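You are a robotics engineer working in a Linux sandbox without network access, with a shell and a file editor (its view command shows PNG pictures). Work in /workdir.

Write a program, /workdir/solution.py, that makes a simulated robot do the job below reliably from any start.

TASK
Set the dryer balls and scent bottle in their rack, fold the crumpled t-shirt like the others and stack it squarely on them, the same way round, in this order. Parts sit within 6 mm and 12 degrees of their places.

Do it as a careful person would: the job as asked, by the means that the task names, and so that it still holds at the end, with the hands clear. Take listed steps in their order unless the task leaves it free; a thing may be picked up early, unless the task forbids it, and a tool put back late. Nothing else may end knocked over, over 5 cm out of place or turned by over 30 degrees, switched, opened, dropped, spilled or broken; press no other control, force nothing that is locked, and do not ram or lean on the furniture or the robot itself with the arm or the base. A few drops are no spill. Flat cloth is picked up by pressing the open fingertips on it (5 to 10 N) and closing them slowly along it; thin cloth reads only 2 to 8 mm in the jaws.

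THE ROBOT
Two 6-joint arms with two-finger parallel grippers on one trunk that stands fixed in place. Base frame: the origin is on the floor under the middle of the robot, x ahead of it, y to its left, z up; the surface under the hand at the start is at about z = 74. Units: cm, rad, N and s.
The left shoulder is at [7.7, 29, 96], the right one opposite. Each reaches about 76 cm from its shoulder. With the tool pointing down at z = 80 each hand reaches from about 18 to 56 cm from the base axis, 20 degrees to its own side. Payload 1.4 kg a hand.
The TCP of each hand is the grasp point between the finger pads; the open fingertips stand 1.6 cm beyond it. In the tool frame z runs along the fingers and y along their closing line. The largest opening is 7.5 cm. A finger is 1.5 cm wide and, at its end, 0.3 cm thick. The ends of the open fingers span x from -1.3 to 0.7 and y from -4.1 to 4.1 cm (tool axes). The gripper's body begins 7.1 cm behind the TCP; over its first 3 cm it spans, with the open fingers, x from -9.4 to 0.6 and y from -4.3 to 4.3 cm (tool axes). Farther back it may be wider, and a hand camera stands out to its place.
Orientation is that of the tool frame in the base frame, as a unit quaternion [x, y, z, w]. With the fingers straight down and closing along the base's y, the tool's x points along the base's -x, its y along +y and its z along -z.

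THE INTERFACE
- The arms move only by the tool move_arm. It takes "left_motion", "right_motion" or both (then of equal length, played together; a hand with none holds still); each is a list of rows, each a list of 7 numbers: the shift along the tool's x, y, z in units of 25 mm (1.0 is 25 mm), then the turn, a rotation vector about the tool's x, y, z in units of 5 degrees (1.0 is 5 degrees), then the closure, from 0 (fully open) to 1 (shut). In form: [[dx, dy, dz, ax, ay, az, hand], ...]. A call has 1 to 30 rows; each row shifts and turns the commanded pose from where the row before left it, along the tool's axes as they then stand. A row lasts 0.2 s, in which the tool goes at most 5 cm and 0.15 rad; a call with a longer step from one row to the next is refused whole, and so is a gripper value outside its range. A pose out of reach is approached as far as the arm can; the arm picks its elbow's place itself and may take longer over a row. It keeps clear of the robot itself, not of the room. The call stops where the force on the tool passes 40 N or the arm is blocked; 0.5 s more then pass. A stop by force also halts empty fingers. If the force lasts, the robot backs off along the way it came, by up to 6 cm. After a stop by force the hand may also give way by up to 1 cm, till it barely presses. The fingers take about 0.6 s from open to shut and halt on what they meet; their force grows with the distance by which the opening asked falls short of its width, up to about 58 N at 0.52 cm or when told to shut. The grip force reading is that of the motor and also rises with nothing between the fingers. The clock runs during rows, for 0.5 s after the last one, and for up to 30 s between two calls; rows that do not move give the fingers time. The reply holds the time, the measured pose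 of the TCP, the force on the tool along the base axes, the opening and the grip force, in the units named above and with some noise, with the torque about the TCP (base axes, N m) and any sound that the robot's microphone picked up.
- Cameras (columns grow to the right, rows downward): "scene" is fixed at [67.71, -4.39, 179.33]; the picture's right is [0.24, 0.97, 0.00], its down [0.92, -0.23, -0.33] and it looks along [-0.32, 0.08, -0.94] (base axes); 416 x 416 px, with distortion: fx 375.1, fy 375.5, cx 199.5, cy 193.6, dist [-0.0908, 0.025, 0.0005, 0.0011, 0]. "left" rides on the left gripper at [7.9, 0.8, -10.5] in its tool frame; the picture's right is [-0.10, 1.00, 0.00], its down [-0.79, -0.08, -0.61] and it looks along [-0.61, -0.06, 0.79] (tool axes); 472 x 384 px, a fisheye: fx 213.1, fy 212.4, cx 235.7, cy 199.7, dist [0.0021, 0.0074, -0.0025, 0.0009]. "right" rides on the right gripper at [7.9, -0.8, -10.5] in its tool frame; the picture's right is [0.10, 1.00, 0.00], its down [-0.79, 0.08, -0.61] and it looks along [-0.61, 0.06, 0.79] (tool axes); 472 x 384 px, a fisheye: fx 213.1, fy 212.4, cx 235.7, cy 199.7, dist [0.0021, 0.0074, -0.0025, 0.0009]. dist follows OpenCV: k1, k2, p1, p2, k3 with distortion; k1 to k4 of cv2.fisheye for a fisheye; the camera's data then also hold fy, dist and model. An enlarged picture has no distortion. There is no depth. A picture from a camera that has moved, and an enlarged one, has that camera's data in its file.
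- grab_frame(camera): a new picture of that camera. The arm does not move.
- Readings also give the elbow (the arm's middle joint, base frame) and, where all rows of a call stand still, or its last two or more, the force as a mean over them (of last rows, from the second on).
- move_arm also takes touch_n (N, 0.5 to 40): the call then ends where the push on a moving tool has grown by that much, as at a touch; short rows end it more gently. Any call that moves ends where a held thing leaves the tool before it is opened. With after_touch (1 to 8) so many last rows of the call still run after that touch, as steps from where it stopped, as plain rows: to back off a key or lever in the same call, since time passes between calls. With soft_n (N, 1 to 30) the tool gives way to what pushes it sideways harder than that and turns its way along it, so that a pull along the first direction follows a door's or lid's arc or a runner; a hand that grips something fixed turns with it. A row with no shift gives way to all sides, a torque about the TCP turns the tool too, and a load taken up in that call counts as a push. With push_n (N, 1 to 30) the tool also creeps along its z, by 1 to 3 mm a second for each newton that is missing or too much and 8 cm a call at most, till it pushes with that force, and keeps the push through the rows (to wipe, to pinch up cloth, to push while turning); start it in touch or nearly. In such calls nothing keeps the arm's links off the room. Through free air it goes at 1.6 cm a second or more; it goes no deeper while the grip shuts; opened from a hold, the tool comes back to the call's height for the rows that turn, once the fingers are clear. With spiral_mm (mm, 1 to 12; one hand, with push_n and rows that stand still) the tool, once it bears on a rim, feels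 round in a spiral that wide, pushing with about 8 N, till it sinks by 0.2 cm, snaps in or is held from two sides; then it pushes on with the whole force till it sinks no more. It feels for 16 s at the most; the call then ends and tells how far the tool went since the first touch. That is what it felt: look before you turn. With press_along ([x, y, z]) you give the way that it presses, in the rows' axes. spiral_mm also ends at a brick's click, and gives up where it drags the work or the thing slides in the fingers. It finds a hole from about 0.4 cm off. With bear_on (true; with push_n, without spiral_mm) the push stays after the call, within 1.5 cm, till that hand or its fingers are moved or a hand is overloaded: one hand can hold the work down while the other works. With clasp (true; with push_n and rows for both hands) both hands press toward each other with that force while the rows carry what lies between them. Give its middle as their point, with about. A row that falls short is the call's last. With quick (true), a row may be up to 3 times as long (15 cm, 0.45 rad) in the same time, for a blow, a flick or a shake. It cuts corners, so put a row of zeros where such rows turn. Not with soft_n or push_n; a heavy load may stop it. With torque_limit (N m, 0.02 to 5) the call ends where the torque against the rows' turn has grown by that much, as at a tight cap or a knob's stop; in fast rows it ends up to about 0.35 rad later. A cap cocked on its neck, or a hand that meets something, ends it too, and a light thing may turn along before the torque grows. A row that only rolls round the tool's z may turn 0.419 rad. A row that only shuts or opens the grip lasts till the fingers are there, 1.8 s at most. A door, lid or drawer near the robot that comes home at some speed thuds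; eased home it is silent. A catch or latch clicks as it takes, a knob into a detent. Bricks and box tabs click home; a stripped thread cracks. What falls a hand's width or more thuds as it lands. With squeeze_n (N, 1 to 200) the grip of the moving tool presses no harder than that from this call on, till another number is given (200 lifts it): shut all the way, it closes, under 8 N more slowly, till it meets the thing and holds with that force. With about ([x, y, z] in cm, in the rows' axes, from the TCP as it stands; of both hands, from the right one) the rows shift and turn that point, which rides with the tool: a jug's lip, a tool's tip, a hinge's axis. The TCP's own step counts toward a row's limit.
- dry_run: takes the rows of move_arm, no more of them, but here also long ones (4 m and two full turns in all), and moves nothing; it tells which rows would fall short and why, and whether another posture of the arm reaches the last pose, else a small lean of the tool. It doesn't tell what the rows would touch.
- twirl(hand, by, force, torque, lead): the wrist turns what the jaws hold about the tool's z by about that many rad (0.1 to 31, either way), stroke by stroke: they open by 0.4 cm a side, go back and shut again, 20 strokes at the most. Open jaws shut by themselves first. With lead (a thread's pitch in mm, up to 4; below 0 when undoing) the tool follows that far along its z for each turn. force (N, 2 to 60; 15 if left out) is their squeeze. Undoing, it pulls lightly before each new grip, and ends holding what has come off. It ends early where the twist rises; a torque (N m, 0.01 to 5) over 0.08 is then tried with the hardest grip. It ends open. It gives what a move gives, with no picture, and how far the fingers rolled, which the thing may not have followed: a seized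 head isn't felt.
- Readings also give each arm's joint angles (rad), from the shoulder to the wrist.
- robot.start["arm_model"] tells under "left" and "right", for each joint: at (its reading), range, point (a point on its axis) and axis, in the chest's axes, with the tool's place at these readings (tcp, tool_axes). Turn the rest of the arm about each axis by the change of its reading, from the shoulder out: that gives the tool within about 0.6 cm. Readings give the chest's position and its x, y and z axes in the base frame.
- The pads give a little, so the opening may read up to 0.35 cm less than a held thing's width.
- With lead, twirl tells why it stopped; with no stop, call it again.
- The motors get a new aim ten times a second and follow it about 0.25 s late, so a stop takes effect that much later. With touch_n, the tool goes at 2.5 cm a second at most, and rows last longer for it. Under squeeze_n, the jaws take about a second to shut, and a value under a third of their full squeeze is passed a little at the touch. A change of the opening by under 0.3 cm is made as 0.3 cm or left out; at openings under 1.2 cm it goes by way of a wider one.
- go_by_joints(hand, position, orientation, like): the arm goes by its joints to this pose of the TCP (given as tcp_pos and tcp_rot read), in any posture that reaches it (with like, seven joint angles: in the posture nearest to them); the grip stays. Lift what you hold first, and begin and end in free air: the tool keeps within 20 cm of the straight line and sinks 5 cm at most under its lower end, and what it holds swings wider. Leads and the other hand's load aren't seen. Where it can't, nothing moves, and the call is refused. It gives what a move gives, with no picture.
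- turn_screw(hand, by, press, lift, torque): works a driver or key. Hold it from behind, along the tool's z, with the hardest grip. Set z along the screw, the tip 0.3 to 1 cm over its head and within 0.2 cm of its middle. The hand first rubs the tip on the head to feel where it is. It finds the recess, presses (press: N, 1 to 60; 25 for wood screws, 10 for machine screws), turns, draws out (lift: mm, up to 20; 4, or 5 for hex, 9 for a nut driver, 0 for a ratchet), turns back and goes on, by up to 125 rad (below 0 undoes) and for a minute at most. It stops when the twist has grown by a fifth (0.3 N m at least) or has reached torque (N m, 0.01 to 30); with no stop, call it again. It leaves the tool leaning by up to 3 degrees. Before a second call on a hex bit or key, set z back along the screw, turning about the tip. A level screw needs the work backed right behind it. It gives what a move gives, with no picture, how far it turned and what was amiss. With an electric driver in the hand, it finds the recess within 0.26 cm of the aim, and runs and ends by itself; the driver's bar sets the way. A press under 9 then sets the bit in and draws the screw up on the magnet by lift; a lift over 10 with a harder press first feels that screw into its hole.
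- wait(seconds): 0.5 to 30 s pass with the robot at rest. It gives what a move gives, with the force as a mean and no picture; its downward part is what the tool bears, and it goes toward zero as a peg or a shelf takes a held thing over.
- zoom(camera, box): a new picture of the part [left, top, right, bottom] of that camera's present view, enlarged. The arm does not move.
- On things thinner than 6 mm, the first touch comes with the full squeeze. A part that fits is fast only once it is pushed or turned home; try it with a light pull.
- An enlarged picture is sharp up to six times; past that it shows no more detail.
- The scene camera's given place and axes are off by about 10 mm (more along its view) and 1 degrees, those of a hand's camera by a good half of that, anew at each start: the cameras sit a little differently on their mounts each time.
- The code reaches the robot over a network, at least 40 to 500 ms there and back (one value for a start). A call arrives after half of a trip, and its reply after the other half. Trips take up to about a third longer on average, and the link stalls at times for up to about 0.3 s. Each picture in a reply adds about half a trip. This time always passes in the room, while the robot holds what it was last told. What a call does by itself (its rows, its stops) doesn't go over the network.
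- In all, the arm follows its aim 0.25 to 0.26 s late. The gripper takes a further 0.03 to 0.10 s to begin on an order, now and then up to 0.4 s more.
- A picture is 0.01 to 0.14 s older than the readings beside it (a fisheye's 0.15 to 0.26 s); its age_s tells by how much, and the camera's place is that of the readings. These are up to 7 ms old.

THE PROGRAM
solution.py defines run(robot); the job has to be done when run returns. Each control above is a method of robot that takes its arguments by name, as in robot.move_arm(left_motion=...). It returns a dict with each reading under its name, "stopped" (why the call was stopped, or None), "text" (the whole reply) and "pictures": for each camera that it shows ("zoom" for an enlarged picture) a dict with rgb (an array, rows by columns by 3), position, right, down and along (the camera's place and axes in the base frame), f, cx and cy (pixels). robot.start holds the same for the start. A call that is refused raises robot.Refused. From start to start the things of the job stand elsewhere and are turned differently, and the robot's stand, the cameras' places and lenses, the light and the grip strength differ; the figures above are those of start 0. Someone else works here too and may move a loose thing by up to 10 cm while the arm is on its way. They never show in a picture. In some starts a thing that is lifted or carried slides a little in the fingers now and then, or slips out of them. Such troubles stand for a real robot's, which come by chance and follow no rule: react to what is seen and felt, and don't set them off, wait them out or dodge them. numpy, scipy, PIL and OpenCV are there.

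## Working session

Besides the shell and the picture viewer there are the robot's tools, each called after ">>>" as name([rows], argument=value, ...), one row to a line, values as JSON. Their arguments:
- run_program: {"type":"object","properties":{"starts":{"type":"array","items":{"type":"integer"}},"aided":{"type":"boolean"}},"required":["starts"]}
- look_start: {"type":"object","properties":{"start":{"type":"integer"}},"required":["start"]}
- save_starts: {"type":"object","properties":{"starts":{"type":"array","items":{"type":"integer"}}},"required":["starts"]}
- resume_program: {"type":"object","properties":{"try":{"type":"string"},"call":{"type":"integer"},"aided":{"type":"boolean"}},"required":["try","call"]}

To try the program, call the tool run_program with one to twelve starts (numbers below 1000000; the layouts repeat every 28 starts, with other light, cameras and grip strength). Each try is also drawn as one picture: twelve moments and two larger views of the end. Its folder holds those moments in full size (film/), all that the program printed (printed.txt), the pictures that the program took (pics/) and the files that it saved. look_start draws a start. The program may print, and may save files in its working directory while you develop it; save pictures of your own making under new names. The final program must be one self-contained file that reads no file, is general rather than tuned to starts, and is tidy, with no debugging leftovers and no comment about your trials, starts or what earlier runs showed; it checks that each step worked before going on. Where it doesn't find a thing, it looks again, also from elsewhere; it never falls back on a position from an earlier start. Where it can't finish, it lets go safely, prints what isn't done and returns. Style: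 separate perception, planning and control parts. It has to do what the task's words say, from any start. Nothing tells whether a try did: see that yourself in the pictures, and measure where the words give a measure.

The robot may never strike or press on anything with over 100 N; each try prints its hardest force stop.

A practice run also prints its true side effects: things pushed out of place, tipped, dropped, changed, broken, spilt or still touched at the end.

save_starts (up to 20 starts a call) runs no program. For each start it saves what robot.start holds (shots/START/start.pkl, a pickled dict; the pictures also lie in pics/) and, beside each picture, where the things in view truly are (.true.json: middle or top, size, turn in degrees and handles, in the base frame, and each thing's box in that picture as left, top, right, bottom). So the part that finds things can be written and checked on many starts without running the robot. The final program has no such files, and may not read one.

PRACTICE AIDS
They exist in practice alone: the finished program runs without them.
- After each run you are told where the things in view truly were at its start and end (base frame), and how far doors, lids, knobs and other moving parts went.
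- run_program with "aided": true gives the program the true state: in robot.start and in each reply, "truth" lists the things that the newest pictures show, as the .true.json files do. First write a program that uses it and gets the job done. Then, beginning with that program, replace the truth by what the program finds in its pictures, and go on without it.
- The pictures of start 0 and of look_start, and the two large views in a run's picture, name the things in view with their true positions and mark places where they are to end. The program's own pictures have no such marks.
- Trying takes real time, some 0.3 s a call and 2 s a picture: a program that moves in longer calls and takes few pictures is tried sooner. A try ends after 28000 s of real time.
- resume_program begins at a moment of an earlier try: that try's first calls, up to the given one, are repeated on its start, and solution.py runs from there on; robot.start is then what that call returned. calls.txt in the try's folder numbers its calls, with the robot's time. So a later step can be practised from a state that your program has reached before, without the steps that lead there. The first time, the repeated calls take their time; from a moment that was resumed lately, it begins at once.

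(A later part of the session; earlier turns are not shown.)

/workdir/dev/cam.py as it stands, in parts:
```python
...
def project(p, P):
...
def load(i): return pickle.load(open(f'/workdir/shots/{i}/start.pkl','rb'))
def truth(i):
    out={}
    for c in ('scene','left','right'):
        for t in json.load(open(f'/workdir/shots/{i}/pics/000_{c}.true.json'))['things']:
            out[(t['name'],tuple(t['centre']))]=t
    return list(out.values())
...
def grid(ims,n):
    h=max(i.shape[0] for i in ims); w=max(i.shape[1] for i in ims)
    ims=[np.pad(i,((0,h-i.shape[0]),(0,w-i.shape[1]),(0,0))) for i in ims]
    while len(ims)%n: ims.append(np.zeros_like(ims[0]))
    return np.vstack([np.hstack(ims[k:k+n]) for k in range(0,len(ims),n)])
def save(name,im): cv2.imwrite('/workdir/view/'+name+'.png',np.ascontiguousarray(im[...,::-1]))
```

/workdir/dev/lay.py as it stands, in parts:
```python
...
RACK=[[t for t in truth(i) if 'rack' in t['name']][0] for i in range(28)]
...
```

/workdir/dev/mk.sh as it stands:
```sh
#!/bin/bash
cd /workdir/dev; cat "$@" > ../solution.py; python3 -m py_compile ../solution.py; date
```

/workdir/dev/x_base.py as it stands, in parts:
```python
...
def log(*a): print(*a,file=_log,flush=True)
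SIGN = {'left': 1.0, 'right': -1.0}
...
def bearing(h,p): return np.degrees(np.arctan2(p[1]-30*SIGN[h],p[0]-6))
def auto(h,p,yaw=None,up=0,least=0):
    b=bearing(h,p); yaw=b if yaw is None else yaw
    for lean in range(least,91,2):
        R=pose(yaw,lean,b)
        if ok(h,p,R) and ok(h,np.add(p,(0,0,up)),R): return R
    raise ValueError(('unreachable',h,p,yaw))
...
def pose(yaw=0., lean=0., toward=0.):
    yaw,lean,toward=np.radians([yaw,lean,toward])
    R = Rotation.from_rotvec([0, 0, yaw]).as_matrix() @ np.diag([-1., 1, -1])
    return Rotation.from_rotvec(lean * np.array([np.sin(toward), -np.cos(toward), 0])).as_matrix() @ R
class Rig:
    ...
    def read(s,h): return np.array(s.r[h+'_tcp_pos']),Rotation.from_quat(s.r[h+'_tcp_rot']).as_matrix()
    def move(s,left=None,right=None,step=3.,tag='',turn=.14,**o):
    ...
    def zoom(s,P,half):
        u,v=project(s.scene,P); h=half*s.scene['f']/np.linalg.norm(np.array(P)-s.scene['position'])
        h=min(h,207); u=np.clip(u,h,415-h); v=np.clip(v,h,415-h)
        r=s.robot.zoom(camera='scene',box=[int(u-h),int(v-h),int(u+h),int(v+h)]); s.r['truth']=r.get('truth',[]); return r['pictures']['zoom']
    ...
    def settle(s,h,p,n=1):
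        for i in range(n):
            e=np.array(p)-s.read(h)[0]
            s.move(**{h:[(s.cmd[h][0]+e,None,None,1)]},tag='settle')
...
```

View /workdir/view/b.png

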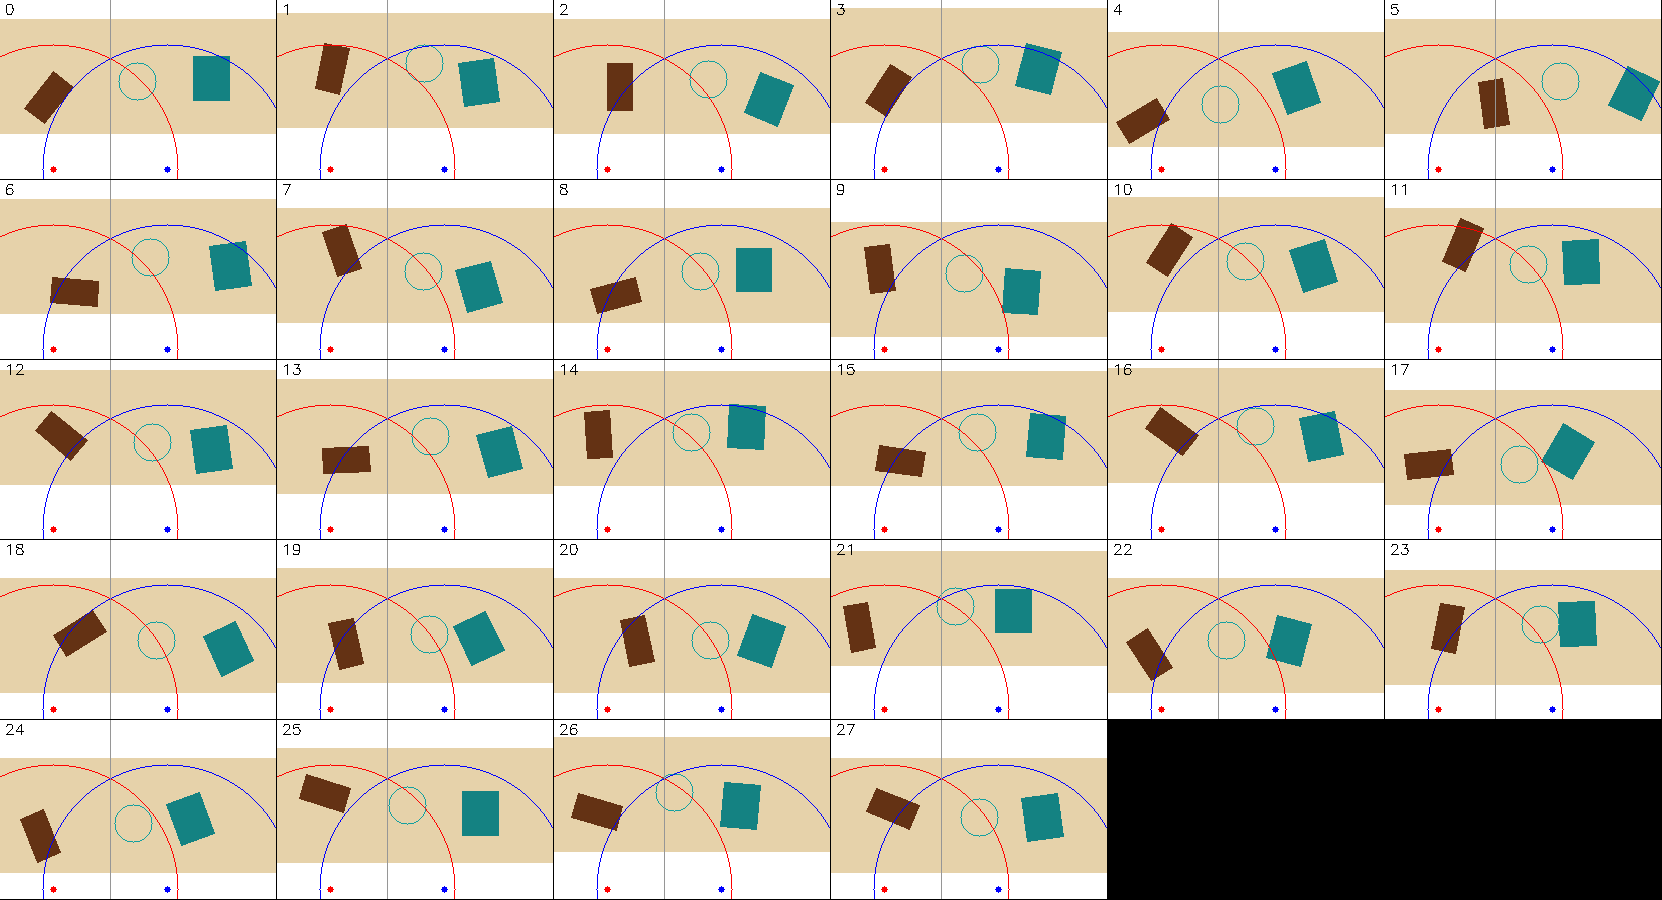

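View /workdir/view/a.png

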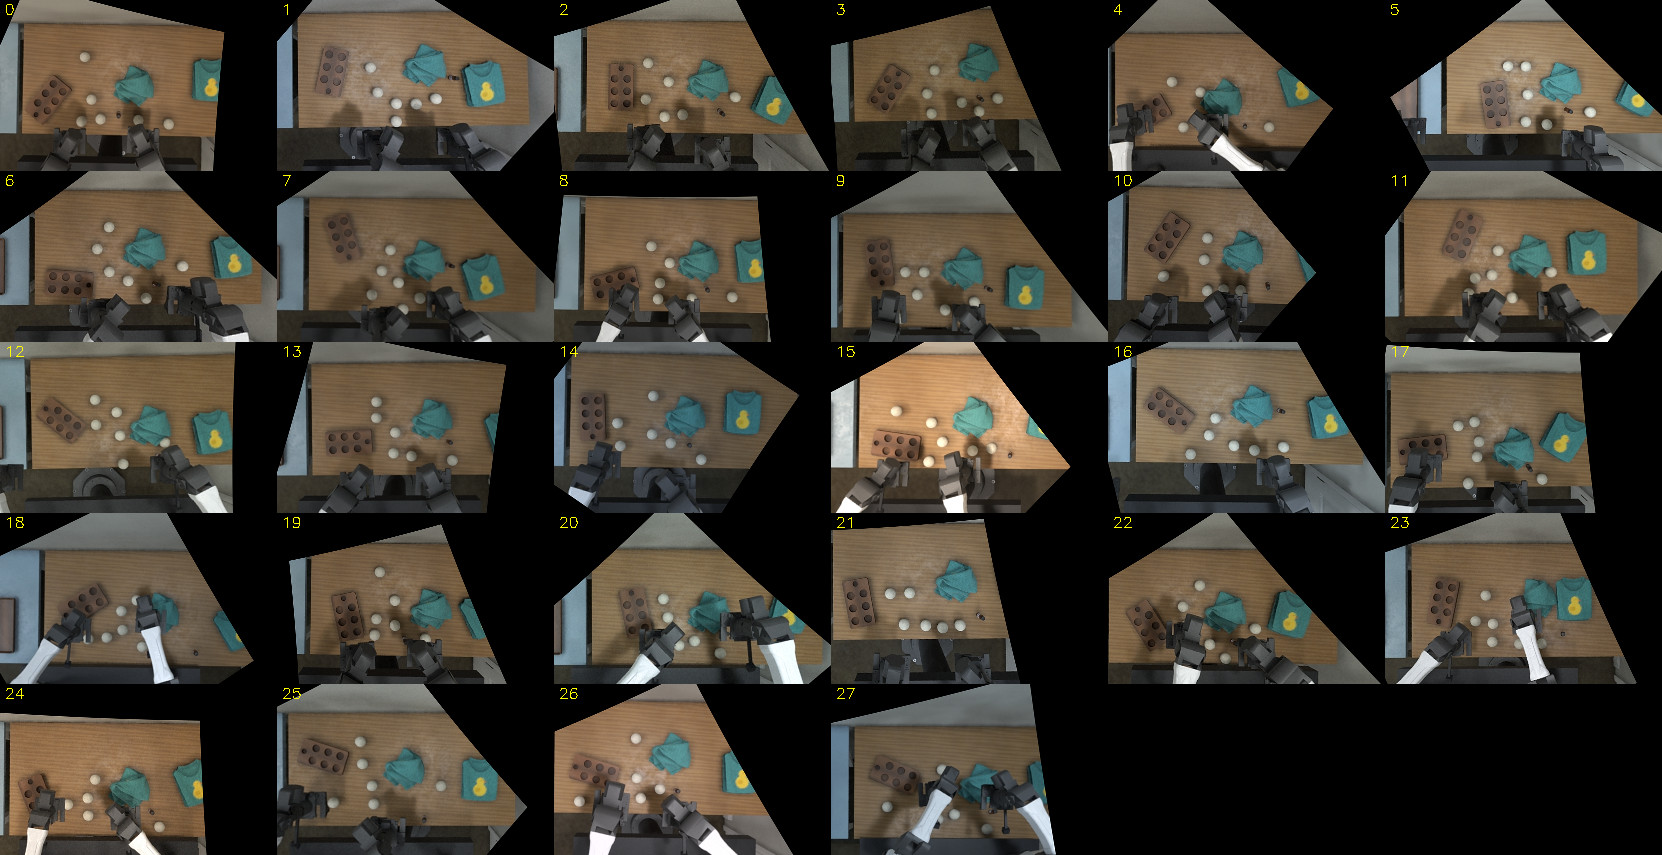

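```bash
cd /workdir/dev; python3 - <<'EOF'
from cam import *
from lay import *
np.set_printoptions(precision=0,suppress=True,linewidth=200)
for i in range(28):
    s=load(i); T=truth(i); r=RACK[i]; a=np.radians(r['yaw']); ex,ey=np.array([np.cos(a),np.sin(a)]),np.array([-np.sin(a),np.cos(a)]); c=np.array(r['centre'][:2])
    H=[c+ex*u+ey*v for v in (-8.8,-2.1,4.6) for u in (-3.4,3.4)]; B=c+ey*10.2
    rl=lambda p:np.hypot(p[0]-6,p[1]-30); rr=lambda p:np.hypot(p[0]-6,p[1]+30)
    sh=[t for t in T if 'lies_open' in t][0]; tip=np.array(sh['own_corners'][3][:2])
    bo=[t['centre'] for t in T if 'bottle' in t['name']]
    print(i,np.array(s['pictures']['scene']['position']),'f%.0f'%s['pictures']['scene']['f'],np.array(s['left_tcp_pos']),np.array(s['right_tcp_pos']),'holes %.0f-%.0f bh %.0f/%.0f'%(min(map(rl,H)),max(map(rl,H)),rl(B),rr(B)),'bottle %.0f/%.0f'%(rl(bo[0]),rr(bo[0])) if bo else '','ballmax %.0f'%max(min(rl(t['centre']),rr(t['centre'])) for t in T if 'dryer' in t['name']),'tip %.0f'%rl(tip))
EOF
cat ../runs/024_start14/solution.py | sed -n '/^def run/,$p'
```

```text
0 [ 68.  -4. 179.] f375 [30. 14. 97.] [ 30. -14.  97.] holes 32-47 bh 31/75 bottle 47/40 ballmax 63 tip 53
1 [ 65.  30. 180.] f376 [ 30.  14. 100.] [ 29. -16.  97.] holes 48-62 bh 43/75 bottle 79/49 ballmax 59 tip 64
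2 [ 71.   7. 174.] f380 [32. 10. 97.] [ 30. -15. 101.] holes 35-49 bh 54/76 bottle 67/31 ballmax 60 tip 60
3 [ 72.  13. 176.] f447 [ 31.  12. 100.] [ 32. -10.  97.] holes 32-47 bh 51/73 bottle 62/38 ballmax 58 tip 63
4 [ 52.  -5. 215.] f531 [29. 34. 97.] [27.  3. 97.] holes 24-33 bh 28/81 bottle 47/28 ballmax 44 tip 38
5 [ 60.   6. 179.] f429 [31. 36. 97.] [ 27. -29.  97.] holes 40-54 bh 39/39 bottle 74/33 ballmax 60 tip 67
6 [ 53.  14. 176.] f334 [ 27.   7. 100.] [ 31. -24. 100.] holes 28-37 bh 36/49 bottle 63/31 ballmax 66 tip 59
7 [ 63.  18. 182.] f362 [ 26.  10. 101.] [ 29. -16.  97.] holes 47-62 bh 44/66 bottle 72/39 ballmax 55 tip 53
8 [ 66.   0. 211.] f531 [30. 16. 97.] [ 26.  -8. 101.] holes 23-34 bh 34/55 bottle 59/28 ballmax 54 tip 53
9 [ 59.  19. 179.] f372 [ 31.  25. 100.] [27. -5. 97.] holes 38-52 bh 33/69 bottle 61/30 ballmax 43 tip 48
10 [ 68. -17. 179.] f455 [30. 16. 97.] [ 32. -10.  97.] holes 43-58 bh 62/79 bottle 63/30 ballmax 58 tip 53
11 [ 55.  20. 179.] f370 [31. 13. 97.] [ 29. -16.  97.] holes 47-62 bh 67/78 bottle 35/33 ballmax 56 tip 54
12 [ 45.  17. 184.] f369 [ 27.  45. 101.] [ 29. -16. 100.] holes 42-55 bh 56/85 bottle 63/30 ballmax 64 tip 58
13 [ 54.  -7. 176.] f406 [ 26.   9. 100.] [ 28. -18. 102.] holes 33-42 bh 41/56 bottle 71/37 ballmax 62 tip 60
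14 [ 57.  -0. 182.] f413 [34. 21. 97.] [ 27.  -7. 101.] holes 46-59 bh 40/76 bottle 58/39 ballmax 67 tip 57
15 [ 67. -42. 203.] f531 [32.  9. 97.] [ 34. -20.  97.] holes 33-42 bh 37/72 bottle 75/33 ballmax 55 tip 60
16 [ 71.   8. 179.] f382 [27. 44. 97.] [ 34. -20.  97.] holes 46-59 bh 47/65 bottle 82/52 ballmax 56 tip 64
17 [ 66.   5. 177.] f393 [36. 26. 97.] [26. -6. 97.] holes 31-39 bh 36/82 bottle 55/27 ballmax 53 tip 44
18 [ 47. -24. 217.] f531 [31. 11. 97.] [ 35. -19.  97.] holes 37-51 bh 35/65 bottle 74/20 ballmax 46 tip 53
19 [ 67.   7. 166.] f435 [30. 14. 97.] [ 32. -11.  97.] holes 26-41 bh 45/70 bottle 45/32 ballmax 63 tip 53
20 [ 38.  10. 178.] f383 [27.  6. 97.] [ 32. -23. 100.] holes 30-45 bh 48/66 bottle 66/26 ballmax 52 tip 53
21 [ 74.  20. 176.] f438 [ 30.  25. 101.] [27. -4. 97.] holes 36-50 bh 55/92 bottle 60/38 ballmax 50 tip 56
22 [ 55.  29. 175.] f376 [33. 22. 97.] [ 27.  -4. 101.] holes 20-35 bh 39/81 bottle 43/31 ballmax 54 tip 39
23 [ 41. -25. 219.] f531 [ 26.   9. 100.] [ 34. -20.  97.] holes 38-52 bh 33/66 bottle 72/27 ballmax 54 tip 58
24 [ 57.   6. 216.] f522 [30. 25. 97.] [27. -6. 97.] holes 20-34 bh 39/80 bottle 57/24 ballmax 46 tip 43
25 [ 58. -24. 180.] f363 [35. 23. 97.] [ 27.  -8. 102.] holes 45-56 bh 55/90 bottle 53/21 ballmax 61 tip 51
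26 [ 49.  19. 181.] f402 [ 31.  24. 103.] [ 27.  -1. 100.] holes 35-46 bh 46/87 bottle 49/39 ballmax 61 tip 54
27 [ 25.  36. 215.] f531 [31. 11. 97.] [ 31. -13. 101.] holes 38-47 bh 47/80 bottle 60/24 ballmax 54 tip 51
def run(robot):
    g=Rig(robot); h='right'
    g.pinch({h:((53.0,-6.2),fit(h,(53,-6.2,76),pose(-40),9))},opening=4.5)
    pts=np.array([(53,-6.2,76),(55,-15,77),(60,-27,83),(63,-36,88),(63,-44,89),(60,-49,88),(54,-51,84),(49.5,-50.5,80)])
    P=[pts[0]]
    for a,b in zip(pts,pts[1:]):
        n=int(np.linalg.norm(b-a)/1.5)+1; P+=[a+(b-a)*(i+1)/n for i in range(n)]
    phi=np.radians(-130); W=[]
    for a,b in zip(P,P[1:]):
        d=(b-a)[:2]; phi+=np.linalg.norm(d)*np.sin(np.arctan2(d[1],d[0])-phi)/16
        W.append(tip(h,b,pose(np.degrees(phi)+90),1))
    log('phi',np.degrees(phi))
    k=len(W)//7
    for w in (W[:3*k],W[3*k:4*k],W[4*k:5*k],W[5*k:6*k],W[6*k:]):
        g.move(right=w,step=2); log([(t['centre'],t['yaw']) for t in robot.grab_frame(camera=h)['truth'] if 'folded' in t['name']])
    g.move(right=[(g.cmd[h][0]-(0,0,1.5),None,1),(None,None,.5,1)])
    g.move(right=[tip(h,g.cmd[h][0]+(-1,-1,6),g.cmd[h][1])])
    g.park(h); g.shirt('end',(58,-35,76),22)
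```

```bash
cd /workdir/dev; python3 - <<'EOF'
from cam import *
from scipy.spatial.transform import Rotation
ims=[]
for i in (0,1,2,3,4,5,6,7):
    s=load(i); h='left' if i%2==0 else 'right'; p=s['pictures'][h]; R=Rotation.from_quat(s[h+'_tcp_rot']).as_matrix(); t=np.array(s[h+'_tcp_pos'])
    im=cv2.resize(p['rgb'][130:290,136:336],None,fx=2,fy=2,interpolation=cv2.INTER_CUBIC); im=(255*(im/255.)**.6).astype(np.uint8)
    for x in (-1.3,.7):
        for y in (-4.05,-3.75,3.75,4.05):
            u,v=project(p,t+R@(x,y,1.6)); cv2.circle(im,(int((u-136+.5)*2),int((v-130+.5)*2)),1,(255,0,0) if x>0 else (0,255,0),-1)
    print(p['rgb'].shape,p['f'],p['cx'],p['cy'],R.T@(p['position']-t))
    ims.append(im)
save('a',grid(ims,4))
EOF
```

```text
(384, 472, 3) 213.1 235.7 199.7 [  7.93045229   0.79080842 -10.46310893]
(384, 472, 3) 213.1 235.7 199.7 [  7.8565896   -0.76125874 -10.46956947]
(384, 472, 3) 213.1 235.7 199.7 [  7.92779592   0.74498447 -10.4922662 ]
(384, 472, 3) 213.1 235.7 199.7 [  8.12192052  -0.84318252 -10.33194804]
(384, 472, 3) 213.1 235.7 199.7 [  7.90957657   0.74428427 -10.47914307]
(384, 472, 3) 213.1 235.7 199.7 [  7.94137341  -0.71472517 -10.44802165]
(384, 472, 3) 213.1 235.7 199.7 [  7.91943349   0.75723589 -10.49524497]
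(384, 472, 3) 213.1 235.7 199.7 [  7.93815743  -0.7244723  -10.48128315]
```

View /workdir/view/a.png

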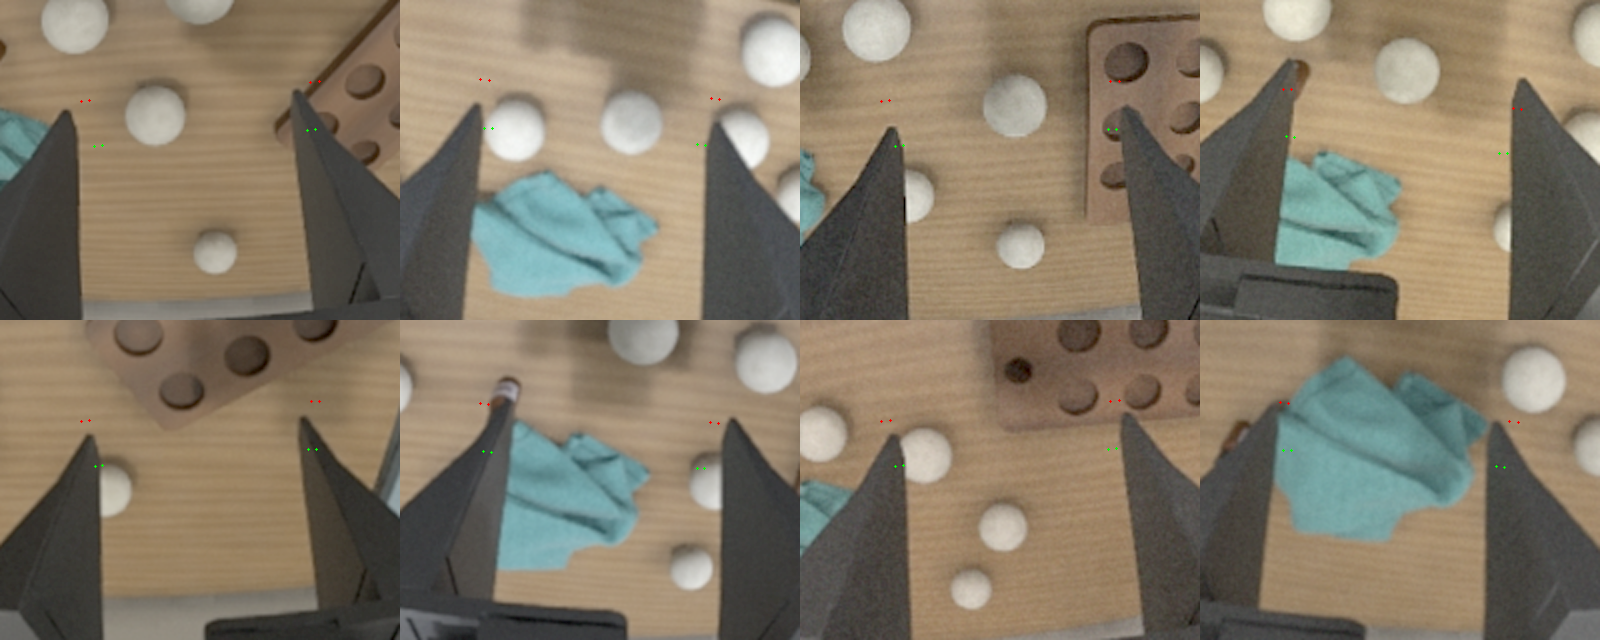

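```bash
cd /workdir/dev; cat > t_tip.py <<'EOF'
from cam import *
from scipy.spatial.transform import Rotation
np.set_printoptions(precision=2,suppress=True,linewidth=200)
MOUNT=lambda s:(np.array([7.9,.8*s,-10.5]),np.array([[-.1*s,1,0],[-.79,-.08*s,-.61],[-.61,-.06*s,.79]]))
# upright view of the fingers: pinhole picture whose right is the tool's y
def level(s_,h):
    p=s_['pictures'][h]; R=Rotation.from_quat(s_[h+'_tcp_rot']).as_matrix()
    al=np.array([-.55,0,.835]); al/=np.linalg.norm(al); rt=np.array([0,1.,0]); dn=np.cross(al,rt)
    a,b=np.meshgrid(np.arange(-200,200)/400,np.arange(-100,220)/400)
    D=(al+a[...,None]*rt+b[...,None]*dn)@R.T
    uv=project(p,np.array(p['position'])+D).astype(np.float32)
    return cv2.remap(p['rgb'],uv[...,0],uv[...,1],cv2.INTER_LINEAR)
if __name__=='__main__':
    ims=[(255*(level(load(i),h)/255.)**.6).astype(np.uint8) for i in (0,3,4,9) for h in ('left','right')]
    for im in ims:
        for x in range(0,400,50): im[::5,x]=(255,0,0)
        for x in range(0,320,50): im[x,::5]=(255,0,0)
    save('a',grid(ims,4))
EOF
python3 t_tip.py
```

```text
(no output)
```

View /workdir/view/a.png

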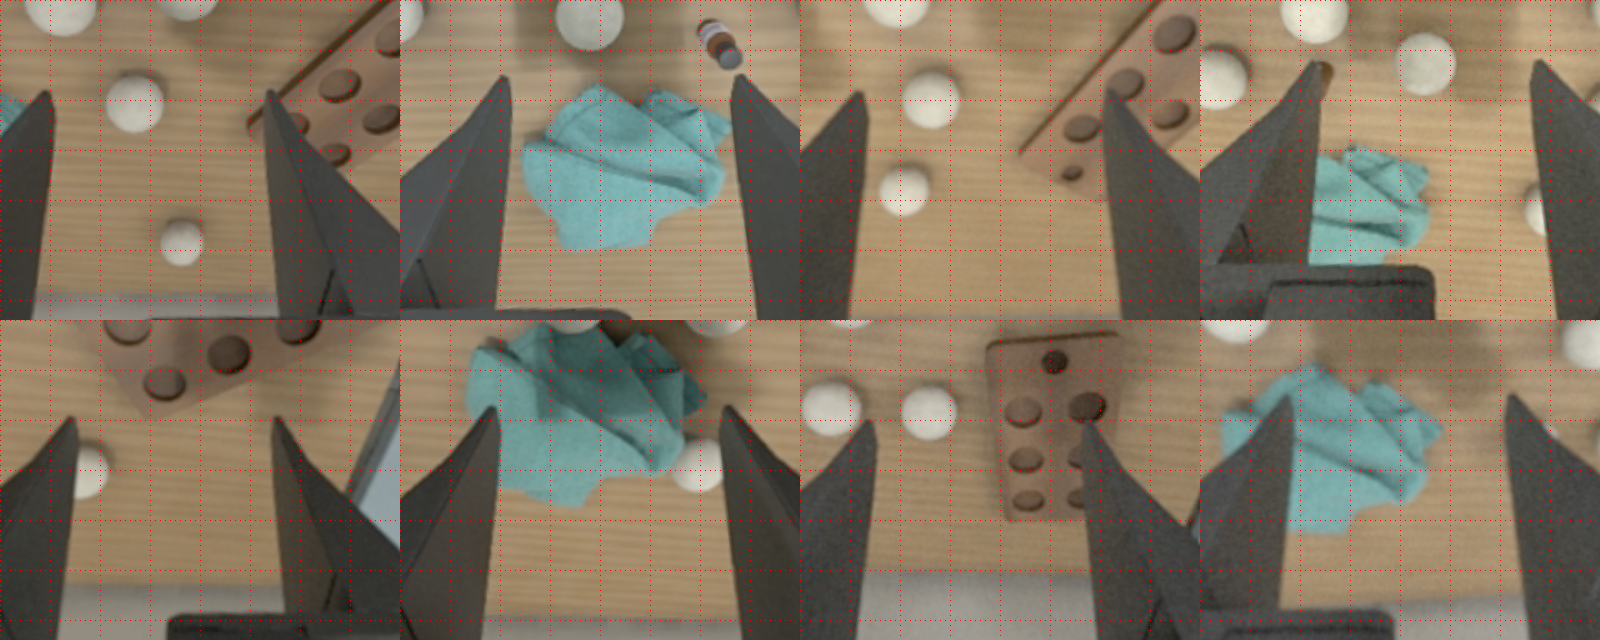

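```bash
cd /workdir/dev; cat >> t_tip.py <<'EOF'
def tips(im):
    f=np.log(im[...,:2].max(-1).astype(np.float32)+8)
    m=np.zeros((141,141),np.uint8); cv2.fillPoly(m,[np.array([(-2,0),(-5,18),(-4,60),(-1,90),(60,82),(33,52),(3,0)])+70],1)
    k=np.ones((9,9),np.uint8); ins=(m-cv2.erode(m,k)).astype(np.float32); out=(cv2.dilate(m,k)-m).astype(np.float32); ins[130:]=0; out[130:]=0
    K=out/out.sum()-ins/ins.sum()
    A=cv2.filter2D(f,-1,K[:,::-1].copy()); B=cv2.filter2D(f,-1,K)
    res=[]
    for S,sl in ((A,slice(5,160)),(B,slice(240,395))):
        S=S[30:170,sl]; v,u=np.unravel_index(S.argmax(),S.shape); res.append((u+sl.start,v+30,S.max()))
    return np.array(res)
if __name__=='__main__':
    al=np.array([-.55,0,.835]); al/=np.linalg.norm(al); rt=np.array([0,1.,0]); dn=np.cross(al,rt); O=[]
    for i in range(32):
        s=load(i)
        for h,sg in (('left',1),('right',-1)):
            t=tips(level(s,h)); D=al+((t[:,:1]-200)/400)*rt+((t[:,1:2]-100)/400)*dn
            P=np.array([7.9,.8*sg,-10.5])+D*(12.1/D[:,2:]); O.append([*P.mean(0)[:2],(P[1,1]-P[0,1])/2,t[1,1]-t[0,1],t[:,2].min()])
    O=np.array(O); print(O[:10]); print(O.mean(0),O.std(0),O.min(0),O.max(0),O[::2].mean(0),O[1::2].mean(0),sep='\n')
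EOF
python3 t_tip.py
```

```text
[[ 0.5  -0.64  3.93  3.    0.46]
 [ 1.17 -0.06  4.01  6.    0.44]
 [-0.2   0.28  3.73  4.    0.65]
 [ 0.1  -0.11  4.13 -8.    0.63]
 [-0.03  0.3   4.05  2.    0.52]
 [ 1.03 -0.56  3.64 -1.    0.49]
 [ 0.81  0.26  4.36  0.    0.4 ]
 [ 1.8   0.08  3.74  3.    0.44]
 [ 0.31 -0.11  3.67  6.    0.59]
 [ 0.99 -0.49  4.05 -5.    0.53]]
[ 0.75 -0.11  3.85  0.72  0.47]
[0.42 0.38 0.2  6.7  0.09]
[ -0.2   -0.95   3.49 -23.     0.28]
[ 1.8   0.79  4.38 21.    0.65]
[0.6  0.02 3.84 2.84 0.46]
[ 0.91 -0.24  3.86 -1.41  0.48]
```

```bash
cd /workdir/dev; python3 - <<'EOF'
s=open('t_tip.py').read()
a=s.index('def tips'); b=s.index("if __name__=='__main__':\n    al=")
s=s[:a]+'''def tips(im):
    L=np.log(cv2.GaussianBlur(im.astype(np.float32),(0,0),1)+6)
    ref=np.median(np.concatenate([L[220:260,:30],L[220:260,-30:],L[220:260,50:90],L[220:260,-90:-50]]).reshape(-1,3),0) if 0 else None
    band=L[200:260].reshape(-1,3); ref=np.median(band[band.sum(1)<np.percentile(band.sum(1),25)],0)
    d=L-ref; lum=d.mean(-1); ch=np.linalg.norm(d-lum[...,None],axis=-1)
    f=np.clip(np.maximum((lum-.35)/.4,(ch-.06)/.16),0,1)
    m=np.zeros((141,141),np.uint8); cv2.fillPoly(m,[np.array([(-2,0),(-5,18),(-4,60),(-1,90),(60,82),(33,52),(3,0)])+70],1)
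    k=np.ones((9,9),np.uint8); ins=(m-cv2.erode(m,k)).astype(np.float32); out=(cv2.dilate(m,k)-m).astype(np.float32); ins[120:]=0; out[120:]=0
    K=out/out.sum()-ins/ins.sum()
    A=cv2.filter2D(f,-1,K[:,::-1].copy())[30:170,5:160]; B=cv2.filter2D(f,-1,K)[30:170,240:395]
    a,b=A.max(1),B.max(1); i,j=np.indices((140,140)); S=a[:,None]+b[None]-.002*(i-j)**2; i,j=np.unravel_index(S.argmax(),S.shape)
    return np.array([(A[i].argmax()+5,i+30,a[i]),(B[j].argmax()+240,j+30,b[j])])
'''+s[b:]
s=s.replace("t=tips(level(s,h));","im=level(s,h); t=tips(im); im=(255*(im/255.)**.6).astype(np.uint8); ims+=[cv2.circle(im[int(v)-20:int(v)+40,max(0,int(u)-30):int(u)+30].copy(),(30,20),1,(255,0,0),-1) for u,v,_ in t];").replace("O=[]\n","O=[]; ims=[]\n")+"    save('a',cv2.resize(grid(ims,16),None,fx=1.6,fy=1.6))\n"
open('t_tip.py','w').write(s)
EOF
python3 t_tip.py | tail -6
```

```text
[ 0.52 -0.12  3.94 -0.47  0.5 ]
[0.48 0.38 0.2  1.73 0.07]
[-0.49 -0.86  3.59 -5.    0.31]
[1.92 0.78 4.49 3.   0.67]
[ 0.38 -0.    3.94  0.31  0.51]
[ 0.66 -0.23  3.95 -1.25  0.48]
```

View /workdir/view/a.png

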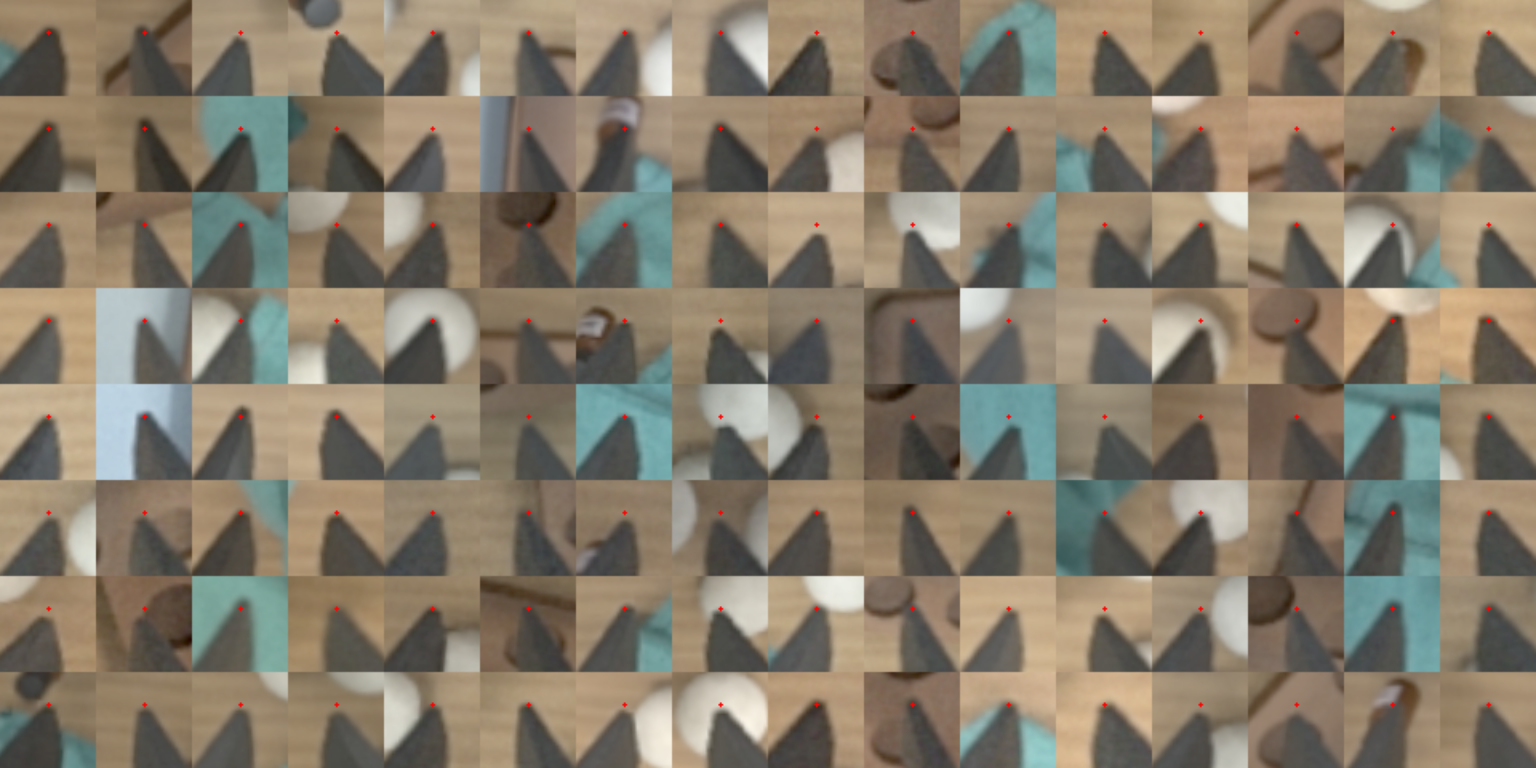

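```bash
cd /workdir/dev; cat > x1.py <<'EOF'
def run(robot):
    g=Rig(robot); D={}
    def snap(tag,cam,box=None):
        r=robot.zoom(camera=cam,box=box) if box else robot.grab_frame(camera=cam)
        D[tag]=dict(pic=r['pictures']['zoom' if box else cam],truth=r.get('truth'),pose={h:g.read(h) for h in SIGN},opening={h:g.r[h+'_opening'] for h in SIGN}); return r.get('truth')
    D['start']=robot.start
    g.move(**{h:[((24,SIGN[h]*36,108),pose(SIGN[h]*20),0)] for h in SIGN},step=4.5)
    T=snap('scene','scene'); snap('sl','left'); snap('sr','right')
    for k,(u,v) in enumerate(((0,0),(186,0),(0,186),(186,186))): snap('tile%d'%k,'scene',[u,v,u+230,v+230])
    rack=[t for t in T if 'rack' in t['name']][0]; a=np.radians(rack['yaw'])
    ex,ey=np.array([np.cos(a),np.sin(a)]),np.array([-np.sin(a),np.cos(a)]); c=np.array(rack['centre'][:2])
    D['rackzoom']=dict(pic=g.zoom((*c,75.8),17),truth=T)
    holes=[c+ex*u+ey*v for v in (-8.8,-2.1,4.6) for u in (-3.4,3.4)]
    balls=[np.array(t['centre']) for t in T if 'dryer' in t['name']]
    bottle=[np.array(t['centre']) for t in T+D['sr']['truth'] if 'bottle' in t['name']][0]
    if rack['centre'][1]>34.5 and rack['centre'][0]>55:
        for yaw in (0,-90,60):
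            for y in (-5,5,15,25,35,48):
                p,R=g.cmd['left']; S=pose(yaw+bearing('left',(25,y))*.5); rows=[[*(R.T@((36,y,77)-p)/2.5),*(Rotation.from_matrix(R.T@S).as_rotvec()/np.radians(5)),0]]+[[*(S.T@(-1,0,0)/2.5),0,0,0,0]]*28
                log('probe',yaw,y,robot.dry_run(left_motion=[[float(v) for v in r] for r in rows])['text'][:260].replace('\n',' '))
    g.move(right=[((32,-45,103),pose(-10,10,-20),0)],step=4.5); snap('pile','right')
    b=np.array([*bottle[:2],78]); R=auto('right',b,up=10)
    g.move(right=[(b+(0,0,14),R,0),(b+(0,0,7),R,0)],step=4.5); snap('bottle_hover','right')
    g.move(right=[(b+(0,0,14),R,0),((24,-36,108),pose(-20),0)],step=4.5)
    dist=lambda p:np.hypot(p[0]-6,p[1]-30); h='left'
    balls.sort(key=lambda p:abs(dist(p)-42)); holes.sort(key=lambda p:-dist(p))
    for k in range(2):
        p=np.array([*balls[k][:2],77.3]); R=auto(h,p,up=10); q=np.array([*holes[k],78.1])
        g.move(left=[(p+(0,0,12),R,0),(p+(0,0,6),R,0)],step=4.5); snap('ball_hover%d'%k,h)
        g.settle(h,p+(0,0,6)); g.move(left=[(g.cmd[h][0]-(0,0,6),R,0)]); g.move(left=[(None,None,1)],squeeze_n=15)
        be=bearing(h,q); R2=auto(h,q,be+((rack['yaw']+45-be+45)%90-45),up=10)
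        g.move(left=[(p+(0,0,10),R,1),(q+(0,0,10),R2,1),(q+(0,0,4),R2,1)],step=4.); snap('rack_hover%d'%k,h)
        g.settle(h,q+(0,0,4)); g.move(left=[(g.cmd[h][0]-(0,0,4.5),None,1)],step=1.5); snap('rack_down%d'%k,h)
        g.move(left=[(None,None,.2,3),(g.cmd[h][0]+(0,0,10),None,.2)]); snap('rack_after%d'%k,h)
    pickle.dump(D,open('data.pkl','wb'))
EOF
./mk.sh x_base.py x1.py
```

```text
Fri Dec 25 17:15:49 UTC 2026
```

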